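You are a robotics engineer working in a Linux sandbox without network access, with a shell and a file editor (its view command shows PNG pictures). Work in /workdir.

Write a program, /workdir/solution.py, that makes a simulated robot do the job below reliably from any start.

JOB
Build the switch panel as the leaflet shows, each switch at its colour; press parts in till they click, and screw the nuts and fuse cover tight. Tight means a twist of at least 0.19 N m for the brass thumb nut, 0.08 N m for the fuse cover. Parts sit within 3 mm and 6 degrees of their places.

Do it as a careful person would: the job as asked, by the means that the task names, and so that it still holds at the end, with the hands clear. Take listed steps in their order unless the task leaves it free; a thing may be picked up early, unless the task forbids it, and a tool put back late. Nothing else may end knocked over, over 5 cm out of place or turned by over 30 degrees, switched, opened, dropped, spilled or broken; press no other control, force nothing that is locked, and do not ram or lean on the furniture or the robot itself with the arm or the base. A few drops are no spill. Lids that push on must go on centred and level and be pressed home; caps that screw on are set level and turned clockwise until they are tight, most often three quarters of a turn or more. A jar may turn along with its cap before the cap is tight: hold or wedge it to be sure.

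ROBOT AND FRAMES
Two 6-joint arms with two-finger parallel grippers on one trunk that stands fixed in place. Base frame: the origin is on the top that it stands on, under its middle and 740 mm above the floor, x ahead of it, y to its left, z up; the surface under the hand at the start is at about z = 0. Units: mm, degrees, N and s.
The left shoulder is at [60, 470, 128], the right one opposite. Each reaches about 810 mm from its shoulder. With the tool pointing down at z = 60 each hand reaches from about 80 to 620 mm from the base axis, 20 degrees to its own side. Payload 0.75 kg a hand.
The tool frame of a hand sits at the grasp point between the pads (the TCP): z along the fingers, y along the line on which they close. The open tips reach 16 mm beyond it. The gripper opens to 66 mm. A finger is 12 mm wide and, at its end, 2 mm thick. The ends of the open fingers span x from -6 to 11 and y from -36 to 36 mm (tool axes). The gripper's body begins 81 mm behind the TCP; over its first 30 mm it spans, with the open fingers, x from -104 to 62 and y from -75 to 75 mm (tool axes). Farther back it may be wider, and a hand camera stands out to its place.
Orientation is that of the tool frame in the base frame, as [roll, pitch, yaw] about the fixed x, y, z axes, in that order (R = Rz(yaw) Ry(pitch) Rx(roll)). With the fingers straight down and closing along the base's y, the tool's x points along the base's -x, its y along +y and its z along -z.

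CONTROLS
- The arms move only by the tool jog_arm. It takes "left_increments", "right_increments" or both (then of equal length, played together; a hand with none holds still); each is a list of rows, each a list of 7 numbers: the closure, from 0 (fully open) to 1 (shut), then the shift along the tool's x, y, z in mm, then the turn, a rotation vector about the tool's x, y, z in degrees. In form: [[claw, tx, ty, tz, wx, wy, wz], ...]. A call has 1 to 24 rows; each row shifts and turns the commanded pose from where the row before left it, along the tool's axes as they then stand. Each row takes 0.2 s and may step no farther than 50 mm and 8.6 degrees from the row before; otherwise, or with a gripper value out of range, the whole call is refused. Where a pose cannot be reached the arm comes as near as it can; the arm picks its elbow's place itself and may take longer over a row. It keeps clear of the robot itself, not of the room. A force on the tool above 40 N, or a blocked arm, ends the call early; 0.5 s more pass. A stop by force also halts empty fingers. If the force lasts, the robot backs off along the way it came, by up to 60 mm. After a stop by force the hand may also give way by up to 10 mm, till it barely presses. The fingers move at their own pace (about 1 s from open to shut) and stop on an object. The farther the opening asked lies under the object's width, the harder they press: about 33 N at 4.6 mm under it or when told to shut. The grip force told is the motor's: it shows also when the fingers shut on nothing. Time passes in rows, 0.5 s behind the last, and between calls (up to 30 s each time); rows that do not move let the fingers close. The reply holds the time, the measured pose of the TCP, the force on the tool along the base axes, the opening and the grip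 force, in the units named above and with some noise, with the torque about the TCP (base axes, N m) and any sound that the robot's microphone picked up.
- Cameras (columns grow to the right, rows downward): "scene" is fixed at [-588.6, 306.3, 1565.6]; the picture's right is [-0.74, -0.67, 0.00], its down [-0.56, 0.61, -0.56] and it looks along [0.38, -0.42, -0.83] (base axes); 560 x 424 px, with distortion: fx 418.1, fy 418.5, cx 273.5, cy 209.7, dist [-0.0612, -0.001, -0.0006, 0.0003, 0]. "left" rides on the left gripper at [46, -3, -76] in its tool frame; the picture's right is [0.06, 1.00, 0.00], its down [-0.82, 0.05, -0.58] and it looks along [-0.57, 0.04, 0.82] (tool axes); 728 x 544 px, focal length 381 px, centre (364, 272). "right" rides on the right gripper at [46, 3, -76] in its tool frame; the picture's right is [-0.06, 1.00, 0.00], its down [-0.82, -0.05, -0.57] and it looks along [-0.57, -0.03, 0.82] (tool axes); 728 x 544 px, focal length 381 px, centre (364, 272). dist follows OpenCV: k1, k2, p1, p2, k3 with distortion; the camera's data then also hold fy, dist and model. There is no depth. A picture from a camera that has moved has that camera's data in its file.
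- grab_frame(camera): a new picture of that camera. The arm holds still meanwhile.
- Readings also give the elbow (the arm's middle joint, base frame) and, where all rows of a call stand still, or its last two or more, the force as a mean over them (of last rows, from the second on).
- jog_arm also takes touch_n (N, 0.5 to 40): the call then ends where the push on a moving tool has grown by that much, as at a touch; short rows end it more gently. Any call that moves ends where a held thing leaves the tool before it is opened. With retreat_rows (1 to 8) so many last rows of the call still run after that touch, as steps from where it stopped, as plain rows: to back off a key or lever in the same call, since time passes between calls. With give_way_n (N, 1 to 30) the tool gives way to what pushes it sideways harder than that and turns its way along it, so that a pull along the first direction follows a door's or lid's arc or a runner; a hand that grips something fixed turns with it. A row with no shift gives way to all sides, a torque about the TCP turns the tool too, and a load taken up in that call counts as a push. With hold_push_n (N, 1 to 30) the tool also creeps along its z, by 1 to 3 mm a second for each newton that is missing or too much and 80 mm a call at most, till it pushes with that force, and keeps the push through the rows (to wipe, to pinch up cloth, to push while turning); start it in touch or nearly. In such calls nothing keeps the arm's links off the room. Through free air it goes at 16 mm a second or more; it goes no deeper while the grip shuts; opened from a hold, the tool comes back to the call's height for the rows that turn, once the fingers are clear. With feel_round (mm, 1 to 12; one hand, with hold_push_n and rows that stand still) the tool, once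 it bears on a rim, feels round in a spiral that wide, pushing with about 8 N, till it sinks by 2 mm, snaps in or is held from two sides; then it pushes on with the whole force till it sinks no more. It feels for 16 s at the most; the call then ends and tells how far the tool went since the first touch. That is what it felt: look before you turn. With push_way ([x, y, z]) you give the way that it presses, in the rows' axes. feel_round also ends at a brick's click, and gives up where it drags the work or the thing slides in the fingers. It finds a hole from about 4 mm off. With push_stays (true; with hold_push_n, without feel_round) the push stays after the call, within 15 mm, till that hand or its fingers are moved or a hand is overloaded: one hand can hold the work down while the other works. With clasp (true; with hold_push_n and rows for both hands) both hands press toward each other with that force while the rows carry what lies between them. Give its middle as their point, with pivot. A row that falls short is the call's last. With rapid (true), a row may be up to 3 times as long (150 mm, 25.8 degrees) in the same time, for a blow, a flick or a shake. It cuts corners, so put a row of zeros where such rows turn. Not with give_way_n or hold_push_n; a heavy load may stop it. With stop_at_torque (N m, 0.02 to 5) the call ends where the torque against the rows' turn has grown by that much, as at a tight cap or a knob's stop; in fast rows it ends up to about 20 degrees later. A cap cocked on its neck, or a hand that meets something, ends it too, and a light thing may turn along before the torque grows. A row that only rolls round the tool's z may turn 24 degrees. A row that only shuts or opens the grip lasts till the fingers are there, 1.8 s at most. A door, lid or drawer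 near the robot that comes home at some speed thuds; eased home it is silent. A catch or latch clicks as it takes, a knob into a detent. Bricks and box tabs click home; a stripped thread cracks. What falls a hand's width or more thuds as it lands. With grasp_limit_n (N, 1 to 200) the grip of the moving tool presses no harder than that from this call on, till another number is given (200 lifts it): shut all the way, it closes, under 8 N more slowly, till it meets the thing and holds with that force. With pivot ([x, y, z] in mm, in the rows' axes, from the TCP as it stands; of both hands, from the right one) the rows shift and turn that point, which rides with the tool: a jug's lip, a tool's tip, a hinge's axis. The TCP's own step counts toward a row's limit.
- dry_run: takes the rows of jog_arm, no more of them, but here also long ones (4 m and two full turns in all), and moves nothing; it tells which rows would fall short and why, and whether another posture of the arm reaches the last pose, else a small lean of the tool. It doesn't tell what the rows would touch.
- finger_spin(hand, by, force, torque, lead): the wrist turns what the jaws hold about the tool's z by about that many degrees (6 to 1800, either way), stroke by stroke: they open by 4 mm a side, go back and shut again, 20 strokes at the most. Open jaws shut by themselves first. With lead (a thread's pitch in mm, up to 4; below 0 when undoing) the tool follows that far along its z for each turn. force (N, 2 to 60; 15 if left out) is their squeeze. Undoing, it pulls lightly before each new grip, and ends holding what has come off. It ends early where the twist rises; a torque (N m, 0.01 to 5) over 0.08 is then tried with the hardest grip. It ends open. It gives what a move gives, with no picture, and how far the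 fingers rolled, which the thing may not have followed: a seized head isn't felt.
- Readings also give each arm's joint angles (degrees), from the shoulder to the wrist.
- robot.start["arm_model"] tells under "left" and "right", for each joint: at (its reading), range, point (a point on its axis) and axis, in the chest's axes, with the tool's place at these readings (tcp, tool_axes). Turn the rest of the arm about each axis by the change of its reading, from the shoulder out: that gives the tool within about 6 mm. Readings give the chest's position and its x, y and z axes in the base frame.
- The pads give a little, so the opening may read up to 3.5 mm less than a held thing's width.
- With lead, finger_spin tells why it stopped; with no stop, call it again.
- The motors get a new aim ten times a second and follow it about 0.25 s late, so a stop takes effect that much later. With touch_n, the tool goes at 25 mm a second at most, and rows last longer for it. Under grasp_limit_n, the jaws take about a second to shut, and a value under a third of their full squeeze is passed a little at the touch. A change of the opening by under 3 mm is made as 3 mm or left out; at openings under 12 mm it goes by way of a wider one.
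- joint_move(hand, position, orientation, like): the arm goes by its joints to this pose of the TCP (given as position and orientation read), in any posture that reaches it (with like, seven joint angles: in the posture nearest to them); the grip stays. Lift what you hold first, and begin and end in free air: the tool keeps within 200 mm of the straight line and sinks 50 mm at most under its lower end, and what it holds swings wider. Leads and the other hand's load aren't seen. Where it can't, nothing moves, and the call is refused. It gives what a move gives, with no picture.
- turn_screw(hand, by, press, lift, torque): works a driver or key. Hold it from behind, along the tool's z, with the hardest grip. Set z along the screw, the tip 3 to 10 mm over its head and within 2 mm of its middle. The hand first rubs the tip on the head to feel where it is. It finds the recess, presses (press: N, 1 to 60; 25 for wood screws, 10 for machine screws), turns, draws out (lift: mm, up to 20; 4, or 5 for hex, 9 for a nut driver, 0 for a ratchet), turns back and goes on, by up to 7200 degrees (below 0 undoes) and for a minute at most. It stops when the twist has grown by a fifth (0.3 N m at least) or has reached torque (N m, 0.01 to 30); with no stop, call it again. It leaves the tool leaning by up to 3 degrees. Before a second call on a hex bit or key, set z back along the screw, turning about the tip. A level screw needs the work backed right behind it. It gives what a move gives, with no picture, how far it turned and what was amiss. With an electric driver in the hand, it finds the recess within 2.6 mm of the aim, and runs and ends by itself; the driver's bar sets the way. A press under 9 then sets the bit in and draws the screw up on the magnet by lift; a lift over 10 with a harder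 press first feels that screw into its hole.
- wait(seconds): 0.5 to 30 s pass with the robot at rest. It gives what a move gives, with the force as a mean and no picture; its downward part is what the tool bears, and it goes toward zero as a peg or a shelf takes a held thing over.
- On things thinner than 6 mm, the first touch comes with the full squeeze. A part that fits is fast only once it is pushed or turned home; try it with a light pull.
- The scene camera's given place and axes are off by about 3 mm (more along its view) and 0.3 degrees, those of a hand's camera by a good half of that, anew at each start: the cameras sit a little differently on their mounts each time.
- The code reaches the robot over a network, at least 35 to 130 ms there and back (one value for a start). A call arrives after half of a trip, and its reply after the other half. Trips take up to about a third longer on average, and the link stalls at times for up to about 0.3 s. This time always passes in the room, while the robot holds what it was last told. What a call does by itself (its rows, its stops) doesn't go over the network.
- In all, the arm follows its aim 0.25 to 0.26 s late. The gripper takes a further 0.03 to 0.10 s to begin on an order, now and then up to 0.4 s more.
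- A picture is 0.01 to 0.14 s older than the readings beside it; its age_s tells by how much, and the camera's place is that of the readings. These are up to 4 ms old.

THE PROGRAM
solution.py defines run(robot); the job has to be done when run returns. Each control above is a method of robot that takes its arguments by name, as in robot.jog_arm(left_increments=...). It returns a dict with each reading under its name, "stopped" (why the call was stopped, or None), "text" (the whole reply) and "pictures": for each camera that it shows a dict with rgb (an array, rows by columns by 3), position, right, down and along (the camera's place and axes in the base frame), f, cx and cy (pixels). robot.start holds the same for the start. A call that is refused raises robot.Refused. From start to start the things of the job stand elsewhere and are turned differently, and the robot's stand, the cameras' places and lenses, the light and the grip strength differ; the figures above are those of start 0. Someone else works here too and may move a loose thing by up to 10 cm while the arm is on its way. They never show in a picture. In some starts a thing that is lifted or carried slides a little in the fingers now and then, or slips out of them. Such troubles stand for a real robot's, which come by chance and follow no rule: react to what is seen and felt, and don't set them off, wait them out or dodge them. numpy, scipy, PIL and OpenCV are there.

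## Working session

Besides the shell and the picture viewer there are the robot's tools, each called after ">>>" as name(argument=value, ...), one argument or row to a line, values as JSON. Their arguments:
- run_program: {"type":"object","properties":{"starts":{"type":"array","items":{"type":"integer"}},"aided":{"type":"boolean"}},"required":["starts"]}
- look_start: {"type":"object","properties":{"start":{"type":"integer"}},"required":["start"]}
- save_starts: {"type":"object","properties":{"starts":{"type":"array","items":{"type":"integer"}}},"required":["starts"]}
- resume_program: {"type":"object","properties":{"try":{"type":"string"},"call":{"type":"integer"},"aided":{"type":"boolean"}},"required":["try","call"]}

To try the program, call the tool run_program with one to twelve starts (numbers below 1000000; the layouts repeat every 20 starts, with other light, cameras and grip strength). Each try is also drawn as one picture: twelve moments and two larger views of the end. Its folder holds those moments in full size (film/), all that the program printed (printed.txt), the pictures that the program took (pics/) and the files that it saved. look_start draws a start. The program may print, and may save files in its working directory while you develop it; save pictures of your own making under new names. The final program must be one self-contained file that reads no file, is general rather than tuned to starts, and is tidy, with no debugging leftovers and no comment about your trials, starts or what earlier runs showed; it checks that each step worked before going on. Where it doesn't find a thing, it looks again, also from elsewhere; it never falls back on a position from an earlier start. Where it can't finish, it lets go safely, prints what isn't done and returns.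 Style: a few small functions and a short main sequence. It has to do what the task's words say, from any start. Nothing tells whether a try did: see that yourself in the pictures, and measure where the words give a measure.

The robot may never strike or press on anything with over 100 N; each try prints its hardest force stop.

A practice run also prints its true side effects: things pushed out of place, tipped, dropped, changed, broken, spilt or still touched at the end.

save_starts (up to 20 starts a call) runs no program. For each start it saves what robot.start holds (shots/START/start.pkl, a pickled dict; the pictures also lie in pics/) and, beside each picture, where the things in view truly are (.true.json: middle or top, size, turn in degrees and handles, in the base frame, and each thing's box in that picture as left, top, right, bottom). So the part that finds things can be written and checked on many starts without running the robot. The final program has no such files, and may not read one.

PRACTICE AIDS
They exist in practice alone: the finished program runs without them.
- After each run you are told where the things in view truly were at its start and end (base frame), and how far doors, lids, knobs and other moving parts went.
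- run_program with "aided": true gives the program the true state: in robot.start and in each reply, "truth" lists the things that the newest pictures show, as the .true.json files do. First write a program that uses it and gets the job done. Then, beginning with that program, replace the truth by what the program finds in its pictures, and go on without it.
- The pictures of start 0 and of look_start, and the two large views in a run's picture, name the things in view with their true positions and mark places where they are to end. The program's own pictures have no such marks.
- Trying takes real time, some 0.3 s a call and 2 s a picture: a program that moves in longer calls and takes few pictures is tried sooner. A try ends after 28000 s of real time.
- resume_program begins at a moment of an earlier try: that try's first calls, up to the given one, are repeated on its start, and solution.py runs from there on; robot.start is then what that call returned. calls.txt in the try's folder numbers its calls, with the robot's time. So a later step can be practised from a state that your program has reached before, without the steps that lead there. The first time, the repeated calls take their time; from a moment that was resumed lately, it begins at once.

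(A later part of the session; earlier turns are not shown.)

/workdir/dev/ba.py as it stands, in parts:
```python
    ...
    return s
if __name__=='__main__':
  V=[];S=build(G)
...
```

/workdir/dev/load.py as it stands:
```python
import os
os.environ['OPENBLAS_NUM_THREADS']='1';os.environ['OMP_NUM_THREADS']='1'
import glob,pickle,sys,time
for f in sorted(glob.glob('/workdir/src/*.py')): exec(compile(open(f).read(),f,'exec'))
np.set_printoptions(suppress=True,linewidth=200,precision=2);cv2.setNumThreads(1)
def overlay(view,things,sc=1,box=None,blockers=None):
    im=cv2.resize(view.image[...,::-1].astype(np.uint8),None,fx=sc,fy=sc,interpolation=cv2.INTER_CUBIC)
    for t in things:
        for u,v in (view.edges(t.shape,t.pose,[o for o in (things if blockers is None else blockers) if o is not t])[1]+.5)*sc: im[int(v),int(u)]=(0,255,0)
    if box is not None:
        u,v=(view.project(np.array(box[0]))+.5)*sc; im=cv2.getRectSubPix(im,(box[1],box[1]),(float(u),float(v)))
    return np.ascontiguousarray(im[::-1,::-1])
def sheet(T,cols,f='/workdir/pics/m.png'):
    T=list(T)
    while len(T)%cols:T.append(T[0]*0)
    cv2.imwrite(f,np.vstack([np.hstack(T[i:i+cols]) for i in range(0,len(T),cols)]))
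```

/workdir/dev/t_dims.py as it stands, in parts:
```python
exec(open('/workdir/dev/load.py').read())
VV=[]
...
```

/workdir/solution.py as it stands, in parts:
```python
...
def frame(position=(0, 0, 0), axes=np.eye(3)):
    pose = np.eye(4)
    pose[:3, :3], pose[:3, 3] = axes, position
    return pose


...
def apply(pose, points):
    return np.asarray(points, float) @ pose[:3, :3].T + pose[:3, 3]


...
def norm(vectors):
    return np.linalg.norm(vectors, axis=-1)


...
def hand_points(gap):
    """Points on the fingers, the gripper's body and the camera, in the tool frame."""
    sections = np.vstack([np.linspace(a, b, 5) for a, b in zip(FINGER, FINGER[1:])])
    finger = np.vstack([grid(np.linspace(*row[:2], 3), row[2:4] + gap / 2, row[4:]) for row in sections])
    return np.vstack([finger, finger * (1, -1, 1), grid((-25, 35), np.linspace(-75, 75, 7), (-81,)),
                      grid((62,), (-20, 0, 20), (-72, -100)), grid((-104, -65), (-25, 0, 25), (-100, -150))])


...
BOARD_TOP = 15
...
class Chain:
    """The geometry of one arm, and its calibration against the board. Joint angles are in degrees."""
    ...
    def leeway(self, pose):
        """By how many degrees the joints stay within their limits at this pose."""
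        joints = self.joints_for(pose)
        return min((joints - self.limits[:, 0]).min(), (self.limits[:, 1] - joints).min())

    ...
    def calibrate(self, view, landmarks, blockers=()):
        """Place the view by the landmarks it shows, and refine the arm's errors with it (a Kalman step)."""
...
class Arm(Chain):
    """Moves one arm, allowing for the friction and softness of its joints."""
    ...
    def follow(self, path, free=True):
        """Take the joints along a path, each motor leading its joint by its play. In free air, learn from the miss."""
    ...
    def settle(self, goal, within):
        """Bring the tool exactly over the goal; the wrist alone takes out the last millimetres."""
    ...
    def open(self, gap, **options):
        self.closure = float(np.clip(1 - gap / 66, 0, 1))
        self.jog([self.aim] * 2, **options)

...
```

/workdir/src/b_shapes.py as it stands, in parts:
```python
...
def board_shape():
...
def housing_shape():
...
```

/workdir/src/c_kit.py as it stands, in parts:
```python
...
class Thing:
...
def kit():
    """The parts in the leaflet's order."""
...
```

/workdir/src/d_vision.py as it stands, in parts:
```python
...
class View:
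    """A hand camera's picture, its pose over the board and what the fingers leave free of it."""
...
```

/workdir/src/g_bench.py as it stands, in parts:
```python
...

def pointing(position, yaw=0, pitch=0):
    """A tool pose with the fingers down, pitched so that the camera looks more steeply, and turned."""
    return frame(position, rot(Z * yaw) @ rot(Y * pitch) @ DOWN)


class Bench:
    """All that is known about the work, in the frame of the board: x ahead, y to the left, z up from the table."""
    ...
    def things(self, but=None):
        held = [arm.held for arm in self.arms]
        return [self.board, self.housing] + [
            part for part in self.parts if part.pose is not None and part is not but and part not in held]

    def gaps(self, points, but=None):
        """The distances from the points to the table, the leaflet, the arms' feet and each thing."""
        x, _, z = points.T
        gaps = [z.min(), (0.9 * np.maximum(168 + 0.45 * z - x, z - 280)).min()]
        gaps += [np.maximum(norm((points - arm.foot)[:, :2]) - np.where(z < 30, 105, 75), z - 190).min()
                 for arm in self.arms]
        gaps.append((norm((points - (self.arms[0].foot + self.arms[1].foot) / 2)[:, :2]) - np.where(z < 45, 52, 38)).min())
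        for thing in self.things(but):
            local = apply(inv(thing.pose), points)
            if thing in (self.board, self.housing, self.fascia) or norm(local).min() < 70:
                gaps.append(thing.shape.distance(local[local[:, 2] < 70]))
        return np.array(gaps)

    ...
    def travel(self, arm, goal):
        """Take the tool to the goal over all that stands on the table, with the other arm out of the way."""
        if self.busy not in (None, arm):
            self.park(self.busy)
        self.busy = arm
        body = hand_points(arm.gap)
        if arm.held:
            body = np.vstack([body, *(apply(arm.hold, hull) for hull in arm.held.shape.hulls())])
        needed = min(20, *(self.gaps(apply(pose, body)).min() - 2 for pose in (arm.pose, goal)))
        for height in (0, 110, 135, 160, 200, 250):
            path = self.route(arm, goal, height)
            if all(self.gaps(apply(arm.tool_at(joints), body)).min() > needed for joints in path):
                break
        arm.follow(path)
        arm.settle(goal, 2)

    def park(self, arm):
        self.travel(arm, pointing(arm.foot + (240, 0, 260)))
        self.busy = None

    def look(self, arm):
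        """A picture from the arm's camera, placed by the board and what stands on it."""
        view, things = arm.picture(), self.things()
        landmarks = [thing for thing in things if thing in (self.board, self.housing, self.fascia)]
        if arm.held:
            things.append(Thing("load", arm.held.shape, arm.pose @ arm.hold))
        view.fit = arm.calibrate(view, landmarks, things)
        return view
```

```bash
cd /workdir; ./lg 012_start15 | grep -E "==|TEXT|TROUBLE|turned|stopped|tw |truth" | grep -v look | cut -c1-230 | awk '/^ tw/{printf "%s/%s/%s ",$2,$3,$4;next} {print}'
```

```text
== fascia left 0 True [-65. 0. 53.] 0.1s
 truth [{: [205.0, 9.0, 57.0], 'yaw': -90.0, 'tilt': 1, 'foot_top_z': [41.0, 72.0]}]
 truth [{: [205.0, 9.0, 53.0], 'yaw': -90.0, 'tilt': 0, 'foot_top_z': [39.0, 67.0]}]
 truth [{: [205.0, 9.0, 53.0], 'yaw': -90.0, 'tilt': 0, 'foot_top_z': [39.0, 67.0]}]
== right nut right 0 True [ -65. -131. 59.] 0.4s
 truth [{: [205.0, -122.0, 70.0], 'yaw': -14.0, 'tilt': 0, 'foot_top_z': [64.0, 77.0]}]
 turned 233.2 [-0.57 0.7 0.12 -0.65 0.07 41.39] [-0.5, 0.2, -0.9] [0.07, -0.01, 0.03] 23.4
 turned 246.2 [-1.05 0.09 0.72 -0.77 0.24 40.78] [-0.2, 0.3, 0.8] [-0.03, 0.07, 0.05] 22.8
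 turned 257.3 [-0.76 0.29 1.55 -0.7 0.2 41.28] [0.7, 0.7, 0.2] [0.01, -0.01, 0.03] 23.4
 turned 271.1 [-0.41 -0.89 -0.64 0.38 0.09 40.53] [0.3, 3.3, -1.3] [0.02, -0.05, 0.06] 22.8
 turned 286.7 [-0.31 -0.74 -0.15 0.67 0.29 40.64] [0.7, 1.0, 0.3] [0.0, -0.04, 0.01] 23.4
 turned 299.9 [-0.14 1. -0.95 -0.18 -0.12 41.63] [-0.2, -0.5, 0.4] [0.02, -0.04, 0.02] 22.8
 turned 312.1 [-0.52 1.03 0.28 -0.58 -0.06 41.41] [0.1, 0.4, 0.6] [0.03, 0.01, 0.13] 23.0
 TEXT 324.1 ['stopped in row 6 (right hand): the torque grew by the amount asked; the commanded pose is now the measured one']
the right arm stopped: stopped in row 6 (right hand): the torque grew by the amount asked; the commanded pose is now the measured one -53.679300255788746
 turned 324.1 [ 8.96 -11.44 1.19 -1.44 -2.85 -106.71] [-1.5, -4.1, 3.6] [0.03, 0.04, -0.01] 4.8
 truth [{: [206.0, -120.0, 65.0], 'yaw': -15.0, 'tilt': 0, 'foot_top_z': [59.0, 72.0]}]
0.5/0.6/0.1  truth [{: [204.0, -116.0, 65.0], 'yaw': -19.0, 'tilt': 0, 'foot_top_z': [59.0, 72.0]}]
1.0/1.2/0.13 1.5/1.2/0.11 2.0/1.7/0.09 2.5/2.2/0.13 3.0/2.7/0.14 3.5/3.0/0.19 4.0/3.9/0.09 4.5/4.3/0.16 5.0/4.8/0.05 5.5/5.2/0.06 6.0/5.7/0.12  truth [{: [204.0, -116.0, 65.0], 'yaw': -20.0, 'tilt': 0, 'foot_top_z': [59.0, 72.0]}]
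7.0/6.5/0.13 8.0/7.4/0.17 9.0/8.3/0.18 10.0/9.5/0.25 11.0/10.4/0.19 12.0/11.7/0.25 13.0/12.1/0.24 14.0/13.3/0.26 15.0/14.5/0.28 16.0/15.3/0.35 17.0/16.0/0.25  truth [{: [204.0, -116.0, 65.0], 'yaw': -28.0, 'tilt': 0, 'foot_top_z': [59.0, 72.0]}]
18.0/17.5/0.32 19.0/18.1/0.27 21.0/20.3/0.25 23.0/22.1/0.32 25.0/24.1/0.32 27.0/26.2/0.37 29.0/28.0/0.36 31.0/30.4/0.38 33.0/32.0/0.39 35.0/34.0/0.44 37.0/35.9/0.43  truth [{: [204.0, -116.0, 65.0], 'yaw': -45.0, 'tilt': 0, 'foot_top_z': [59.0, 72.0]}]
39.0/37.9/0.55 41.0/39.8/0.47 43.0/42.7/0.23 45.0/44.6/0.24 47.0/46.2/0.26 49.0/48.7/0.05 51.0/50.3/0.26 53.0/52.3/0.4 55.0/54.5/0.04 57.0/56.7/0.1 59.0/58.5/0.11  truth [{: [205.0, -115.0, 66.0], 'yaw': -50.0, 'tilt': 0, 'foot_top_z': [59.0, 72.0]}]
 truth [{: [204.0, -116.0, 65.0], 'yaw': -50.0, 'tilt': 0, 'foot_top_z': [59.0, 72.0]}]
== fuse right 0 True [-64.99 -86.07 43. ] 0.5s
 truth [{: [204.0, -71.0, 63.0], 'yaw': -75.0, 'tilt': 1, 'foot_top_z': [47.0, 79.0]}]
 truth [{: [204.0, -71.0, 58.0], 'yaw': -76.0, 'tilt': 0, 'foot_top_z': [42.0, 74.0]}]
 truth [{: [204.0, -71.0, 58.0], 'yaw': -76.0, 'tilt': 0, 'foot_top_z': [42.0, 74.0]}]
== fuse cover right 0 True [-65.11 -81.51 59. ] 0.4s
 truth [{: [204.0, -71.0, 72.0], 'yaw': -144.0, 'tilt': 0, 'foot_top_z': [62.0, 82.0]}]
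 turned 511.5 [-1.41 -1.47 -1.13 -0.41 0.05 41.19] [0.2, -0.1, 0.3] [0.0, 0.03, 0.04] 21.2
 turned 523.2 [-0.18 0.6 0.01 -0.13 -0.69 41.23] [0.7, 0.3, 0.5] [-0.02, -0.02, 0.02] 21.8
 TEXT 533.4 ['stopped in row 5 (right hand): the torque grew by the amount asked; the commanded pose is now the measured one']
the right arm stopped: stopped in row 5 (right hand): the torque grew by the amount asked; the commanded pose is now the measured one -78.83603595268043
 turned 533.4 [ -1.17 0.31 1.54 0.45 -0.67 -80.35] [0.7, -0.3, 0.4] [-0.02, -0.03, -0.07] 21.6
 truth [{: [205.0, -72.0, 69.0], 'yaw': -133.0, 'tilt': 0, 'foot_top_z': [59.0, 79.0]}]
0.5/0.0/0.06  truth [{: [205.0, -72.0, 69.0], 'yaw': -133.0, 'tilt': 0, 'foot_top_z': [59.0, 79.0]}]
1.0/0.3/0.16 1.5/1.0/0.2 2.0/1.7/0.15 2.5/1.9/0.17 3.0/2.6/0.16 3.5/3.3/0.15 4.0/3.5/0.18 4.5/4.2/0.15 5.0/4.6/0.17 5.5/5.0/0.16 6.0/5.6/0.14  truth [{: [205.0, -72.0, 69.0], 'yaw': -135.0, 'tilt': 0, 'foot_top_z': [59.0, 79.0]}]
7.0/6.7/0.1 8.0/7.5/0.12 9.0/8.8/0.09 10.0/9.5/0.16 11.0/10.6/0.19 12.0/11.4/0.19 13.0/12.6/0.18 14.0/13.3/0.17 15.0/14.4/0.2 16.0/15.5/0.18 17.0/16.4/0.19  truth [{: [204.0, -72.0, 69.0], 'yaw': -141.0, 'tilt': 0, 'foot_top_z': [59.0, 79.0]}]
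18.0/17.5/0.17 19.0/18.6/0.17 21.0/20.2/0.29 23.0/22.2/0.32 25.0/23.9/0.31 27.0/26.4/0.36 29.0/28.1/0.33 31.0/30.2/0.35 33.0/32.1/0.35 35.0/34.5/0.35 37.0/36.8/0.17  truth [{: [204.0, -71.0, 69.0], 'yaw': -143.0, 'tilt': 0, 'foot_top_z': [59.0, 79.0]}]
39.0/38.6/0.18 41.0/40.5/0.21 43.0/42.2/0.21 45.0/44.2/0.25 47.0/46.1/0.36 49.0/48.3/0.32 51.0/50.4/0.32 53.0/52.9/0.13 55.0/54.8/0.27 57.0/57.3/0.02 59.0/58.9/0.11  truth [{: [205.0, -71.0, 69.0], 'yaw': -143.0, 'tilt': 0, 'foot_top_z': [59.0, 79.0]}]
 truth [{: [205.0, -71.0, 69.0], 'yaw': -143.0, 'tilt': 0, 'foot_top_z': [59.0, 79.0]}]
```

```bash
cd /workdir; df -h . | tail -1; du -sh runs
python3 - <<'EOF'
s=open('/workdir/src/g_bench.py').read()
s+='''
    def look_at(self, arm, point, yaw, pitch, distance):
        """Look at a point from that side and distance, or less steeply where the arm cannot do that."""
        for less in (0, 10, 20, 30, 45):
            pose = pointing(point, yaw, pitch - less) @ frame(-apply(arm.mount, Z * distance))
            if arm.leeway(pose) > 2 and self.gaps(apply(pose, hand_points(66))).min() > 18:
                self.travel(arm, pose)
                return [self.look(arm)]
        return []

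    def survey(self, arm):
        """Pictures of the arm's half of the table. They calibrate the arm, too."""
        side, views = 1 if arm.side == "left" else -1, []
        for x, y, yaw, pitch, distance in SURVEY:
            views += self.look_at(arm, (x, side * y, BOARD_TOP), side * yaw, pitch, distance)
        arm.doubt = np.diag(np.r_[[0.5] * 12, [0.25] * 3, [0.06] * 3])
        for view in views * 2:
            arm.calibrate(view, self.landmarks(), self.things())
        return views
'''
s=s.replace('''def pointing(''','''# Where the left hand's camera looks in a survey (the right one's mirrors it): x, y, yaw, pitch and distance.
SURVEY = ((-20, 110, -30, 15, 340), (-20, 60, -80, 0, 250), (-30, 100, 10, -10, 220), (100, 70, -40, 20, 280),
          (90, 270, 0, 25, 300), (-40, 330, 20, 25, 300), (-150, 250, -80, 25, 300), (-150, 80, -70, 25, 280))


def pointing(''')
s=s.replace('''    def gaps(self''','''    def landmarks(self):
        return [thing for thing in self.things() if thing in (self.board, self.housing, self.fascia)]

    def gaps(self''').replace('''        landmarks = [thing for thing in things if thing in (self.board, self.housing, self.fascia)]
''','').replace("arm.calibrate(view, landmarks, things)","arm.calibrate(view, self.landmarks(), things)")
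s=s.replace("        arm.follow(path)\n        arm.settle(goal, 2)\n","        arm.follow(path)\n")
open('/workdir/src/g_bench.py','w').write(s)
EOF
cat > dev/dbg.py <<'EOF'

import pickle,time,os
np.set_printoptions(suppress=True,linewidth=200,precision=2);cv2.setNumThreads(1)
def log(*a): print(*a,file=open('log.txt','a'))
TR={};VIEWS=[]
_note=Arm.note
def note(s,r):
    _note(s,r)
    x=[l[:110] for l in r['text'].split('\n') if not l.startswith(('left','right','chest','t:','stops so'))]
    if x: log('   TEXT',r['t'],x)
Arm.note=note
class Rob:
    def __init__(s,r): s.r=r;s.truth=r.start.get('truth')
    def __getattr__(s,k): return getattr(s.r,k)
    def grab_frame(s,**k): r=s.r.grab_frame(**k);s.truth=r.get('truth');return r
_look=Bench.look
TAG=['']
def look(B,arm):
    v=_look(B,arm);v.n=len(VIEWS)
    VIEWS.append(dict(tag=TAG[0],side=arm.side,camera=v.camera,mount=arm.mount,gap=arm.gap,joints=v.joints,f=v.focal,tool=arm.pose,truth=arm.robot.truth,errors=[a.errors for a in B.arms],things=[(t.name,t.pose) for t in B.things()]+([(arm.held.name,arm.pose@arm.hold)] if arm.held else [])))
    log('  look',v.n,TAG[0],'t',arm.reply['t'],'q %.2f n %d'%(v.fit.quality,v.fit.count),v.fit.twist);return v
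Bench.look=look
_cal=Chain.calibrate
def cal(s,v,*a,**k):
    f=_cal(s,v,*a,**k);v.fit=f
    if hasattr(v,'n'): VIEWS[v.n]['camera']=v.camera
    return f
Chain.calibrate=cal
def dump(): pickle.dump(VIEWS,open('views.pkl','wb'))
EOF
cat > dev/x7.py <<'EOF'
def run(robot):
    R=Rob(robot);B=Bench(R);TAG[0]='survey'
    for a in B.arms: B.park(a)
    B.survey(B.arms[0]);B.arms[1].errors[:3]=B.arms[0].errors[:3];B.survey(B.arms[1])
    T={}
    for v in VIEWS:
        for t in v['truth']: T[(t['name'],*(np.array(t['centre'][:2])//1 if 'nut' in t['name'] else ()))]=t
    b=np.array(T[('switch panel board',)]['centre'])*(1,1,0)
    for t in sorted(T.values(),key=lambda t:t['centre'][1]):
        if t['name'].split()[-1] in('driver','unit','block','nut','knob','cover'):
            c=t['centre']-b;c[2]=22;arm=min(B.arms,key=lambda a:norm(a.foot-c));d=c-arm.foot;TAG[0]=t['name']
            for y,p in((-55,0),(0,25),(55,0)): B.look_at(arm,c,np.degrees(np.arctan2(d[1],d[0]))+y,p,195)
    dump()
EOF
cat src/*.py dev/dbg.py dev/x7.py > solution.py
```

```text
/dev/vda        252G  2.6G   79G   4% /
1.1G	runs
```

>>> run_program(
  starts=[21,22,23,24,6,28,30,32,34,37],
  aided=true,
)

```text
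start 21: the program ran to its end; ended at 232 s after 88 calls; force stops 0; side effects: none; picture: runs/013_start21/film.png
truly, at the start (base frame, mm): led driver middle [103.0, 137.0, 19.0], turned 131.0 degrees; dimmer unit middle [91.0, 271.0, 34.0], turned -55.0 degrees; plywood fascia middle [320.0, 10.0, 37.0], turned -90.0 degrees; terminal block middle [365.0, -183.0, 21.0], turned -105.0 degrees; brass thumb nut middle [403.0, -232.0, 22.0], turned -101.0 degrees; brass thumb nut middle [140.0, -141.0, 22.0], turned -9.0 degrees; green snap-in switch middle [210.0, 325.0, 31.0], turned -90.0 degrees; blue snap-in switch middle [210.0, 275.0, 31.0], turned -90.0 degrees; round outlet middle [160.0, -205.0, 33.0], turned -90.0 degrees; dimmer knob middle [72.0, -190.0, 8.0], turned -115.0 degrees; fuse cover middle [257.0, -216.0, 25.0], turned -178.0 degrees; switch panel board middle [270.0, 10.0, 19.0], turned -90.0 degrees; panel housing middle [205.0, 10.0, 42.0], turned -90.0 degrees; switch panel leaflet middle [568.0, 75.0, 133.0], turned -90.0 degrees
truly, at the end (base frame, mm): led driver middle [103.0, 137.0, 19.0], turned 131.0 degrees; dimmer unit middle [91.0, 271.0, 34.0], turned -55.0 degrees; plywood fascia middle [320.0, 10.0, 37.0], turned -90.0 degrees; terminal block middle [365.0, -183.0, 21.0], turned -105.0 degrees; brass thumb nut middle [403.0, -232.0, 22.0], turned -101.0 degrees; brass thumb nut middle [140.0, -141.0, 22.0], turned -9.0 degrees; red snap-in switch middle [210.0, 225.0, 31.0], turned -90.0 degrees; green snap-in switch middle [210.0, 325.0, 31.0], turned -90.0 degrees; blue snap-in switch middle [210.0, 275.0, 31.0], turned -90.0 degrees; round outlet middle [160.0, -205.0, 33.0], turned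 -90.0 degrees; dimmer knob middle [72.0, -190.0, 8.0], turned -115.0 degrees; fuse cover middle [257.0, -216.0, 25.0], turned -178.0 degrees; panel housing middle [205.0, 10.0, 42.0], turned -90.0 degrees; switch panel board middle [270.0, 10.0, 19.0], turned -90.0 degrees

start 22: the program ran to its end; ended at 238 s after 92 calls; force stops 0; side effects: none; picture: runs/013_start22/film.png
truly, at the start (base frame, mm): led driver middle [462.0, 271.0, 22.0], turned 5.0 degrees; dimmer unit middle [437.0, 43.0, 41.0], turned 62.0 degrees; plywood fascia middle [370.0, 10.0, 37.0], turned -90.0 degrees; terminal block middle [304.0, -256.0, 21.0], turned -118.0 degrees; brass thumb nut middle [174.0, 61.0, 22.0], turned 29.0 degrees; brass thumb nut middle [454.0, -129.0, 22.0], turned -60.0 degrees; red snap-in switch middle [260.0, 225.0, 31.0], turned -90.0 degrees; green snap-in switch middle [260.0, 325.0, 31.0], turned -90.0 degrees; blue snap-in switch middle [260.0, 275.0, 31.0], turned -90.0 degrees; round outlet middle [210.0, -205.0, 33.0], turned -90.0 degrees; dimmer knob middle [425.0, -187.0, 23.0], turned -96.0 degrees; fuse cover middle [386.0, -385.0, 11.0], turned 143.0 degrees; panel housing middle [255.0, 10.0, 42.0], turned -90.0 degrees; switch panel board middle [320.0, 10.0, 19.0], turned -90.0 degrees; switch panel leaflet middle [620.0, 6.0, 133.0], turned -91.0 degrees
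truly, at the end (base frame, mm): led driver middle [462.0, 271.0, 22.0], turned 5.0 degrees; dimmer unit middle [437.0, 43.0, 41.0], turned 62.0 degrees; plywood fascia middle [370.0, 10.0, 37.0], turned -90.0 degrees; terminal block middle [304.0, -256.0, 21.0], turned -118.0 degrees; brass thumb nut middle [174.0, 61.0, 22.0], turned 29.0 degrees; brass thumb nut middle [454.0, -129.0, 22.0], turned -60.0 degrees; green snap-in switch middle [260.0, 325.0, 31.0], turned -90.0 degrees; blue snap-in switch middle [260.0, 275.0, 31.0], turned -90.0 degrees; round outlet middle [210.0, -205.0, 33.0], turned -90.0 degrees; dimmer knob middle [425.0, -187.0, 23.0], turned -96.0 degrees; fuse cover middle [386.0, -385.0, 11.0], turned 143.0 degrees; switch panel board middle [320.0, 10.0, 19.0], turned -90.0 degrees; panel housing middle [255.0, 10.0, 42.0], turned -90.0 degrees; switch panel leaflet middle [620.0, 6.0, 133.0], turned -91.0 degrees

start 23: the program ran to its end; ended at 245 s after 91 calls; force stops 0; side effects: none; picture: runs/013_start23/film.png
truly, at the start (base frame, mm): led driver middle [197.0, 355.0, 22.0], turned 36.0 degrees; dimmer unit middle [437.0, 31.0, 41.0], turned -97.0 degrees; plywood fascia middle [370.0, 10.0, 37.0], turned -90.0 degrees; terminal block middle [290.0, -342.0, 21.0], turned -21.0 degrees; brass thumb nut middle [391.0, -319.0, 22.0], turned 7.0 degrees; brass thumb nut middle [441.0, -320.0, 22.0], turned 83.0 degrees; red snap-in switch middle [260.0, 225.0, 31.0], turned -90.0 degrees; green snap-in switch middle [260.0, 325.0, 31.0], turned -90.0 degrees; blue snap-in switch middle [260.0, 275.0, 31.0], turned -90.0 degrees; round outlet middle [210.0, -205.0, 33.0], turned -90.0 degrees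; dimmer knob middle [129.0, -121.0, 8.0], turned -135.0 degrees; fuse cover middle [408.0, -177.0, 25.0], turned -18.0 degrees; panel housing middle [255.0, 10.0, 42.0], turned -90.0 degrees; switch panel board middle [320.0, 10.0, 19.0], turned -90.0 degrees; switch panel leaflet middle [603.0, 17.0, 133.0], turned -94.0 degrees
truly, at the end (base frame, mm): led driver middle [197.0, 355.0, 22.0], turned 36.0 degrees; dimmer unit middle [437.0, 31.0, 41.0], turned -97.0 degrees; plywood fascia middle [370.0, 10.0, 37.0], turned -90.0 degrees; terminal block middle [290.0, -342.0, 21.0], turned -21.0 degrees; brass thumb nut middle [391.0, -319.0, 22.0], turned 7.0 degrees; brass thumb nut middle [441.0, -320.0, 22.0], turned 83.0 degrees; red snap-in switch middle [260.0, 225.0, 31.0], turned -90.0 degrees; green snap-in switch middle [260.0, 325.0, 31.0], turned -90.0 degrees; blue snap-in switch middle [260.0, 275.0, 31.0], turned -90.0 degrees; round outlet middle [210.0, -205.0, 33.0], turned -90.0 degrees; dimmer knob middle [129.0, -121.0, 8.0], turned -135.0 degrees; fuse cover middle [408.0, -177.0, 25.0], turned -18.0 degrees; panel housing middle [255.0, 10.0, 42.0], turned -90.0 degrees; switch panel board middle [320.0, 10.0, 19.0], turned -90.0 degrees

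start 24: the program ran to its end; ended at 253 s after 93 calls; force stops 0; side effects: none; picture: runs/013_start24/film.png
truly, at the start (base frame, mm): led driver middle [485.0, 76.0, 22.0], turned -86.0 degrees; dimmer unit middle [235.0, 73.0, 41.0], turned 164.0 degrees; plywood fascia middle [420.0, 10.0, 37.0], turned -90.0 degrees; fuse middle [260.0, -258.0, 35.0], turned -90.0 degrees; terminal block middle [196.0, -345.0, 14.0], turned -89.0 degrees; brass thumb nut middle [490.0, -308.0, 22.0], turned 58.0 degrees; brass thumb nut middle [382.0, -185.0, 22.0], turned 35.0 degrees; red snap-in switch middle [310.0, 225.0, 31.0], turned -90.0 degrees; green snap-in switch middle [310.0, 325.0, 31.0], turned -90.0 degrees; blue snap-in switch middle [310.0, 275.0, 31.0], turned -90.0 degrees; round outlet middle [260.0, -205.0, 33.0], turned -90.0 degrees; dimmer knob middle [238.0, -45.0, 23.0], turned -76.0 degrees; fuse cover middle [196.0, -227.0, 10.0], turned 53.0 degrees; panel housing middle [305.0, 10.0, 42.0], turned -90.0 degrees; switch panel board middle [370.0, 10.0, 19.0], turned -90.0 degrees; switch panel leaflet middle [673.0, -53.0, 133.0], turned -91.0 degrees
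truly, at the end (base frame, mm): led driver middle [485.0, 76.0, 22.0], turned -86.0 degrees; dimmer unit middle [235.0, 73.0, 41.0], turned 164.0 degrees; plywood fascia middle [420.0, 10.0, 37.0], turned -90.0 degrees; fuse middle [260.0, -258.0, 35.0], turned -90.0 degrees; terminal block middle [196.0, -345.0, 14.0], turned -89.0 degrees; brass thumb nut middle [490.0, -308.0, 22.0], turned 58.0 degrees; brass thumb nut middle [382.0, -185.0, 22.0], turned 35.0 degrees; red snap-in switch middle [310.0, 225.0, 31.0], turned -90.0 degrees; green snap-in switch middle [310.0, 325.0, 31.0], turned -90.0 degrees; blue snap-in switch middle [310.0, 275.0, 31.0], turned -90.0 degrees; round outlet middle [260.0, -205.0, 33.0], turned -90.0 degrees; dimmer knob middle [238.0, -45.0, 23.0], turned -76.0 degrees; fuse cover middle [196.0, -227.0, 10.0], turned 53.0 degrees; switch panel board middle [370.0, 10.0, 19.0], turned -90.0 degrees; panel housing middle [305.0, 10.0, 42.0], turned -90.0 degrees; switch panel leaflet middle [673.0, -53.0, 133.0], turned -91.0 degrees

start 6: the program ran to its end; ended at 254 s after 95 calls; force stops 0; side effects: none; picture: runs/013_start6/film.png
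truly, at the start (base frame, mm): led driver middle [486.0, 275.0, 22.0], turned 161.0 degrees; dimmer unit middle [295.0, 342.0, 31.0], turned -180.0 degrees; plywood fascia middle [420.0, -40.0, 37.0], turned -90.0 degrees; fuse middle [260.0, -308.0, 35.0], turned -90.0 degrees; terminal block middle [366.0, -382.0, 21.0], turned 1.0 degrees; brass thumb nut middle [281.0, -409.0, 10.0], turned 121.0 degrees; brass thumb nut middle [176.0, -224.0, 7.0], turned 0.0 degrees; red snap-in switch middle [310.0, 175.0, 31.0], turned -90.0 degrees; green snap-in switch middle [310.0, 275.0, 31.0], turned -90.0 degrees; blue snap-in switch middle [310.0, 225.0, 31.0], turned -90.0 degrees; round outlet middle [260.0, -255.0, 33.0], turned -90.0 degrees; dimmer knob middle [498.0, -230.0, 23.0], turned 97.0 degrees; fuse cover middle [216.0, -317.0, 25.0], turned 101.0 degrees; panel housing middle [305.0, -40.0, 42.0], turned -90.0 degrees; switch panel board middle [370.0, -40.0, 19.0], turned -90.0 degrees
truly, at the end (base frame, mm): led driver middle [486.0, 275.0, 22.0], turned 161.0 degrees; dimmer unit middle [295.0, 342.0, 31.0], turned -180.0 degrees; plywood fascia middle [420.0, -40.0, 37.0], turned -90.0 degrees; fuse middle [260.0, -308.0, 35.0], turned -90.0 degrees; terminal block middle [366.0, -382.0, 21.0], turned 1.0 degrees; brass thumb nut middle [281.0, -409.0, 10.0], turned 121.0 degrees; brass thumb nut middle [176.0, -224.0, 7.0], turned 0.0 degrees; red snap-in switch middle [310.0, 175.0, 31.0], turned -90.0 degrees; green snap-in switch middle [310.0, 275.0, 31.0], turned -90.0 degrees; blue snap-in switch middle [310.0, 225.0, 31.0], turned -90.0 degrees; round outlet middle [260.0, -255.0, 33.0], turned -90.0 degrees; dimmer knob middle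 [498.0, -230.0, 23.0], turned 97.0 degrees; fuse cover middle [216.0, -317.0, 25.0], turned 101.0 degrees; panel housing middle [305.0, -40.0, 42.0], turned -90.0 degrees; switch panel board middle [370.0, -40.0, 19.0], turned -90.0 degrees

start 28: the program ran to its end; ended at 217 s after 83 calls; force stops 0; side effects: none; picture: runs/013_start28/film.png
truly, at the start (base frame, mm): led driver middle [331.0, 337.0, 22.0], turned -80.0 degrees; dimmer unit middle [395.0, 238.0, 41.0], turned -127.0 degrees; plywood fascia middle [320.0, 10.0, 37.0], turned -90.0 degrees; terminal block middle [106.0, -332.0, 19.0], turned -64.0 degrees; brass thumb nut middle [396.0, 58.0, 22.0], turned -15.0 degrees; brass thumb nut middle [116.0, -3.0, 22.0], turned -30.0 degrees; red snap-in switch middle [210.0, 225.0, 31.0], turned -90.0 degrees; green snap-in switch middle [210.0, 325.0, 31.0], turned -90.0 degrees; blue snap-in switch middle [210.0, 275.0, 31.0], turned -90.0 degrees; round outlet middle [160.0, -205.0, 33.0], turned -90.0 degrees; dimmer knob middle [358.0, -257.0, 23.0], turned 38.0 degrees; fuse cover middle [368.0, -170.0, 25.0], turned -148.0 degrees; panel housing middle [205.0, 10.0, 42.0], turned -90.0 degrees; switch panel board middle [270.0, 10.0, 19.0], turned -90.0 degrees; switch panel leaflet middle [557.0, 44.0, 133.0], turned -91.0 degrees
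truly, at the end (base frame, mm): led driver middle [331.0, 337.0, 22.0], turned -80.0 degrees; dimmer unit middle [395.0, 238.0, 41.0], turned -127.0 degrees; plywood fascia middle [320.0, 10.0, 37.0], turned -90.0 degrees; terminal block middle [106.0, -332.0, 19.0], turned -64.0 degrees; brass thumb nut middle [396.0, 58.0, 22.0], turned -15.0 degrees; brass thumb nut middle [116.0, -3.0, 22.0], turned -30.0 degrees; red snap-in switch middle [210.0, 225.0, 31.0], turned -90.0 degrees; green snap-in switch middle [210.0, 325.0, 31.0], turned -90.0 degrees; blue snap-in switch middle [210.0, 275.0, 31.0], turned -90.0 degrees; round outlet middle [160.0, -205.0, 33.0], turned -90.0 degrees; dimmer knob middle [358.0, -257.0, 23.0], turned 38.0 degrees; fuse cover middle [368.0, -170.0, 25.0], turned -148.0 degrees; switch panel board middle [270.0, 10.0, 19.0], turned -90.0 degrees; panel housing middle [205.0, 10.0, 42.0], turned -90.0 degrees; switch panel leaflet middle [557.0, 44.0, 133.0], turned -91.0 degrees

start 30: the program ran to its end; ended at 251 s after 95 calls; force stops 0; side effects: none; picture: runs/013_start30/film.png
truly, at the start (base frame, mm): led driver middle [478.0, 265.0, 22.0], turned -164.0 degrees; dimmer unit middle [391.0, 235.0, 41.0], turned 97.0 degrees; plywood fascia middle [420.0, -40.0, 37.0], turned -90.0 degrees; terminal block middle [205.0, -152.0, 18.0], turned 120.0 degrees; brass thumb nut middle [506.0, -54.0, 22.0], turned 44.0 degrees; red snap-in switch middle [310.0, 175.0, 31.0], turned -90.0 degrees; green snap-in switch middle [310.0, 275.0, 31.0], turned -90.0 degrees; blue snap-in switch middle [310.0, 225.0, 31.0], turned -90.0 degrees; dimmer knob middle [326.0, -343.0, 23.0], turned 22.0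 degrees; fuse cover middle [302.0, -251.0, 25.0], turned -93.0 degrees; panel housing middle [305.0, -40.0, 42.0], turned -90.0 degrees; switch panel board middle [370.0, -40.0, 19.0], turned -90.0 degrees; switch panel leaflet middle [668.0, 8.0, 133.0], turned -87.0 degrees
truly, at the end (base frame, mm): led driver middle [478.0, 265.0, 22.0], turned -164.0 degrees; dimmer unit middle [391.0, 235.0, 41.0], turned 97.0 degrees; plywood fascia middle [420.0, -40.0, 37.0], turned -90.0 degrees; fuse middle [260.0, -308.0, 35.0], turned -90.0 degrees; terminal block middle [205.0, -152.0, 18.0], turned 120.0 degrees; round outlet middle [260.0, -255.0, 33.0], turned -90.0 degrees; dimmer knob middle [326.0, -343.0, 23.0], turned 22.0 degrees; fuse cover middle [302.0, -251.0, 25.0], turned -93.0 degrees; switch panel board middle [370.0, -40.0, 19.0], turned -90.0 degrees; panel housing middle [305.0, -40.0, 42.0], turned -90.0 degrees; switch panel leaflet middle [668.0, 8.0, 133.0], turned -87.0 degrees

start 32: the program ran to its end; ended at 253 s after 95 calls; force stops 0; side effects: none; picture: runs/013_start32/film.png
truly, at the start (base frame, mm): led driver middle [242.0, 109.0, 22.0], turned 96.0 degrees; dimmer unit middle [382.0, 140.0, 41.0], turned -166.0 degrees; plywood fascia middle [420.0, -40.0, 37.0], turned -90.0 degrees; fuse middle [260.0, -308.0, 35.0], turned -90.0 degrees; terminal block middle [490.0, -34.0, 21.0], turned 137.0 degrees; brass thumb nut middle [215.0, -120.0, 22.0], turned 95.0 degrees; red snap-in switch middle [310.0, 175.0, 31.0], turned -90.0 degrees; green snap-in switch middle [310.0, 275.0, 31.0], turned -90.0 degrees; blue snap-in switch middle [310.0, 225.0, 31.0], turned -90.0 degrees; round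 outlet middle [260.0, -255.0, 33.0], turned -90.0 degrees; dimmer knob middle [363.0, -413.0, 13.0], turned -23.0 degrees; fuse cover middle [294.0, -398.0, 25.0], turned 8.0 degrees; panel housing middle [305.0, -40.0, 42.0], turned -90.0 degrees; switch panel board middle [370.0, -40.0, 19.0], turned -90.0 degrees; switch panel leaflet middle [664.0, -89.0, 133.0], turned -94.0 degrees
truly, at the end (base frame, mm): led driver middle [242.0, 109.0, 22.0], turned 96.0 degrees; dimmer unit middle [434.0, 173.0, 41.0], turned -166.0 degrees; plywood fascia middle [420.0, -40.0, 37.0], turned -90.0 degrees; fuse middle [260.0, -308.0, 35.0], turned -90.0 degrees; terminal block middle [490.0, -34.0, 21.0], turned 137.0 degrees; brass thumb nut middle [215.0, -120.0, 22.0], turned 95.0 degrees; red snap-in switch middle [310.0, 175.0, 31.0], turned -90.0 degrees; green snap-in switch middle [310.0, 275.0, 31.0], turned -90.0 degrees; blue snap-in switch middle [310.0, 225.0, 31.0], turned -90.0 degrees; round outlet middle [260.0, -255.0, 33.0], turned -90.0 degrees; dimmer knob middle [363.0, -413.0, 13.0], turned -23.0 degrees; fuse cover middle [294.0, -398.0, 25.0], turned 8.0 degrees; panel housing middle [305.0, -40.0, 42.0], turned -90.0 degrees; switch panel board middle [370.0, -40.0, 19.0], turned -90.0 degrees; switch panel leaflet middle [664.0, -89.0, 133.0], turned -94.0 degrees

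start 34: the program ran to its end; ended at 239 s after 85 calls; force stops 0; side effects: none; picture: runs/013_start34/film.png
truly, at the start (base frame, mm): led driver middle [444.0, 333.0, 22.0], turned 151.0 degrees; dimmer unit middle [269.0, 393.0, 33.0], turned 157.0 degrees; plywood fascia middle [420.0, 10.0, 37.0], turned -90.0 degrees; fuse middle [260.0, -258.0, 35.0], turned -90.0 degrees; terminal block middle [198.0, -89.0, 12.0], turned -4.0 degrees; brass thumb nut middle [303.0, -240.0, 22.0], turned -4.0 degrees; brass thumb nut middle [401.0, -297.0, 22.0], turned -135.0 degrees; red snap-in switch middle [310.0, 225.0, 31.0], turned -90.0 degrees; green snap-in switch middle [310.0, 325.0, 31.0], turned -90.0 degrees; blue snap-in switch middle [310.0, 275.0, 31.0], turned -90.0 degrees; round outlet middle [260.0, -205.0, 33.0], turned -90.0 degrees; dimmer knob middle [386.0, -234.0, 23.0], turned 14.0 degrees; panel housing middle [305.0, 10.0, 42.0], turned -90.0 degrees; switch panel board middle [370.0, 10.0, 19.0], turned -90.0 degrees; switch panel leaflet middle [661.0, 18.0, 133.0], turned -88.0 degrees
truly, at the end (base frame, mm): led driver middle [444.0, 333.0, 22.0], turned 151.0 degrees; dimmer unit middle [269.0, 393.0, 33.0], turned 157.0 degrees; plywood fascia middle [420.0, 10.0, 37.0], turned -90.0 degrees; fuse middle [260.0, -258.0, 35.0], turned -90.0 degrees; terminal block middle [198.0, -89.0, 12.0], turned -4.0 degrees; brass thumb nut middle [303.0, -240.0, 22.0], turned -4.0 degrees; brass thumb nut middle [401.0, -297.0, 22.0], turned -135.0 degrees; red snap-in switch middle [310.0, 225.0, 31.0], turned -90.0 degrees; green snap-in switch middle [310.0, 325.0, 31.0], turned -90.0 degrees; blue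 snap-in switch middle [310.0, 275.0, 31.0], turned -90.0 degrees; dimmer knob middle [386.0, -234.0, 23.0], turned 14.0 degrees; panel housing middle [305.0, 10.0, 42.0], turned -90.0 degrees; switch panel board middle [370.0, 10.0, 19.0], turned -90.0 degrees

start 37: the program ran to its end; ended at 264 s after 98 calls; force stops 0; side effects: none; picture: runs/013_start37/film.png
truly, at the start (base frame, mm): led driver middle [174.0, 249.0, 22.0], turned -47.0 degrees; dimmer unit middle [429.0, 271.0, 41.0], turned 43.0 degrees; plywood fascia middle [370.0, -40.0, 37.0], turned -90.0 degrees; terminal block middle [334.0, -327.0, 21.0], turned -12.0 degrees; brass thumb nut middle [462.0, -224.0, 22.0], turned 49.0 degrees; brass thumb nut middle [433.0, -129.0, 22.0], turned -165.0 degrees; red snap-in switch middle [260.0, 175.0, 31.0], turned -90.0 degrees; green snap-in switch middle [260.0, 275.0, 31.0], turned -90.0 degrees; blue snap-in switch middle [260.0, 225.0, 31.0], turned -90.0 degrees; round outlet middle [210.0, -255.0, 33.0], turned -90.0 degrees; dimmer knob middle [339.0, -420.0, 12.0], turned 179.0 degrees; panel housing middle [255.0, -40.0, 42.0], turned -90.0 degrees; switch panel board middle [320.0, -40.0, 19.0], turned -90.0 degrees; switch panel leaflet middle [615.0, -19.0, 133.0], turned -84.0 degrees
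truly, at the end (base frame, mm): led driver middle [174.0, 249.0, 22.0], turned -47.0 degrees; dimmer unit middle [429.0, 271.0, 41.0], turned 43.0 degrees; plywood fascia middle [370.0, -40.0, 37.0], turned -90.0 degrees; terminal block middle [334.0, -327.0, 21.0], turned -12.0 degrees; red snap-in switch middle [260.0, 175.0, 31.0], turned -90.0 degrees; green snap-in switch middle [260.0, 275.0, 31.0], turned -90.0 degrees; blue snap-in switch middle [260.0, 225.0, 31.0], turned -90.0 degrees; round outlet middle [210.0, -255.0, 33.0], turned -90.0 degrees; dimmer knob middle [339.0, -420.0, 12.0], turned 179.0 degrees; switch panel board middle [320.0, -40.0, 19.0], turned -90.0 degrees; panel housing middle [255.0, -40.0, 42.0], turned -90.0 degrees; switch panel leaflet middle [615.0, -19.0, 133.0], turned -84.0 degrees
```

```bash
cd /workdir
cat > dev/vw.py <<'EOF'
# usage: vw.py RUN cols scale idx[@x,y,z,size | @size] ...   (overlay of the model on saved views; idx with leading n = no overlay)
exec(open('/workdir/dev/load.py').read())
def shapes(): return {**{p.name:p.shape for p in kit()},'board':board_shape(),'housing':housing_shape()}
def load(run,pick=lambda i,d:True):
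    out={};SH=shapes();F=sorted((f for f in glob.glob(f'/workdir/runs/{run}/pics/*.png') if '/000_' not in f),key=lambda f:int(f.split('/')[-1].split('_')[0]))
    for i,d in enumerate(pickle.load(open(f'/workdir/runs/{run}/views.pkl','rb'))):
        if not pick(i,d): continue
        v=View(dict(rgb=cv2.imread(F[i])[...,::-1],f=d['f'],cx=364,cy=272),d['joints'],d['mount'],d['gap']);v.__dict__.update(d);v.n=i
        v.things=[Thing(n,SH[n],p) for n,p in d['things']];out[i]=v
    return out
class FakeRobot:
    def __init__(s,st): s.start=pickle.load(open(f'/workdir/shots/{st%20}/start.pkl','rb'))
def fake_bench(run,v):
    B=Bench(FakeRobot(int(run.split('start')[1])))
    for a,e in zip(B.arms,v.errors): a.errors=e
    return B
if __name__=='__main__':
    I=[int(a.split('@')[0].lstrip('n')) for a in sys.argv[4:]];V=load(sys.argv[1],lambda i,d:i in I);T=[]
    for a in sys.argv[4:]:
        i,_,b=a.partition('@');v=V[int(i.lstrip('n'))];box=None
        if b:
            b=b.split(',')
            box=([float(x) for x in b[:3]] if len(b)==4 else apply(v.tool,(0,0,15)),int(b[-1]))
        im=overlay(v,[] if i[0]=='n' else v.things,float(sys.argv[3]),box);cv2.putText(im,i+v.tag,(3,12),0,.45,(0,255,255),1);T.append(im)
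    sheet(T,int(sys.argv[2]))
EOF
for r in runs/013*; do awk '/look/{for(i=1;i<=NF;i++)if($i=="q")printf "%d ",$(i+1)*100}' $r/log.txt; echo; done; python3 dev/vw.py 013_start6 4 .5 n{0..15}
```

```text
87 83 49 84 88 85 84 82 84 83 82 82 82 86 80 84 87 85 80 89 82 79 65 80 77 87 84 81 81 85 76 74 86 65 
88 87 87 81 88 88 88 85 85 82 85 79 81 83 87 83 86 84 89 87 90 81 78 88 84 85 91 89 86 91 82 83 83 82 88 90 
89 87 89 86 90 89 86 84 85 86 86 80 79 84 84 83 73 72 78 77 85 87 72 77 82 86 80 86 85 75 75 87 90 83 83 
85 82 85 84 88 87 85 80 81 78 82 77 77 75 76 76 61 80 75 85 68 75 75 74 77 73 84 72 73 83 77 87 80 89 84 
85 84 84 85 88 87 85 82 88 85 86 84 86 79 83 73 87 86 88 86 85 88 83 86 91 87 84 86 82 84 88 
84 80 82 75 86 85 84 79 89 88 84 83 84 86 87 83 86 83 82 62 75 80 73 89 84 87 79 83 87 84 87 76 91 91 82 84 93 
89 89 86 84 90 91 90 84 84 86 31 82 80 85 81 82 80 64 81 77 65 78 73 71 74 88 75 85 89 89 84 90 83 88 90 91 84 
56 18 39 35 37 28 53 35 87 86 86 83 84 84 81 81 93 87 77 89 87 83 94 90 84 80 83 81 75 88 21 20 54 18 
87 86 86 83 87 86 86 86 84 80 79 75 78 82 86 84 82 59 76 73 77 72 77 89 83 73 77 82 82 74 76 76 78 80 79 79 93 
82 79 82 78 84 82 78 82 87 86 83 82 80 84 82 82 74 63 77 76 61 75 52 79 75 90 89 87 78 77 80 76 74 90 76 71 78 
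```

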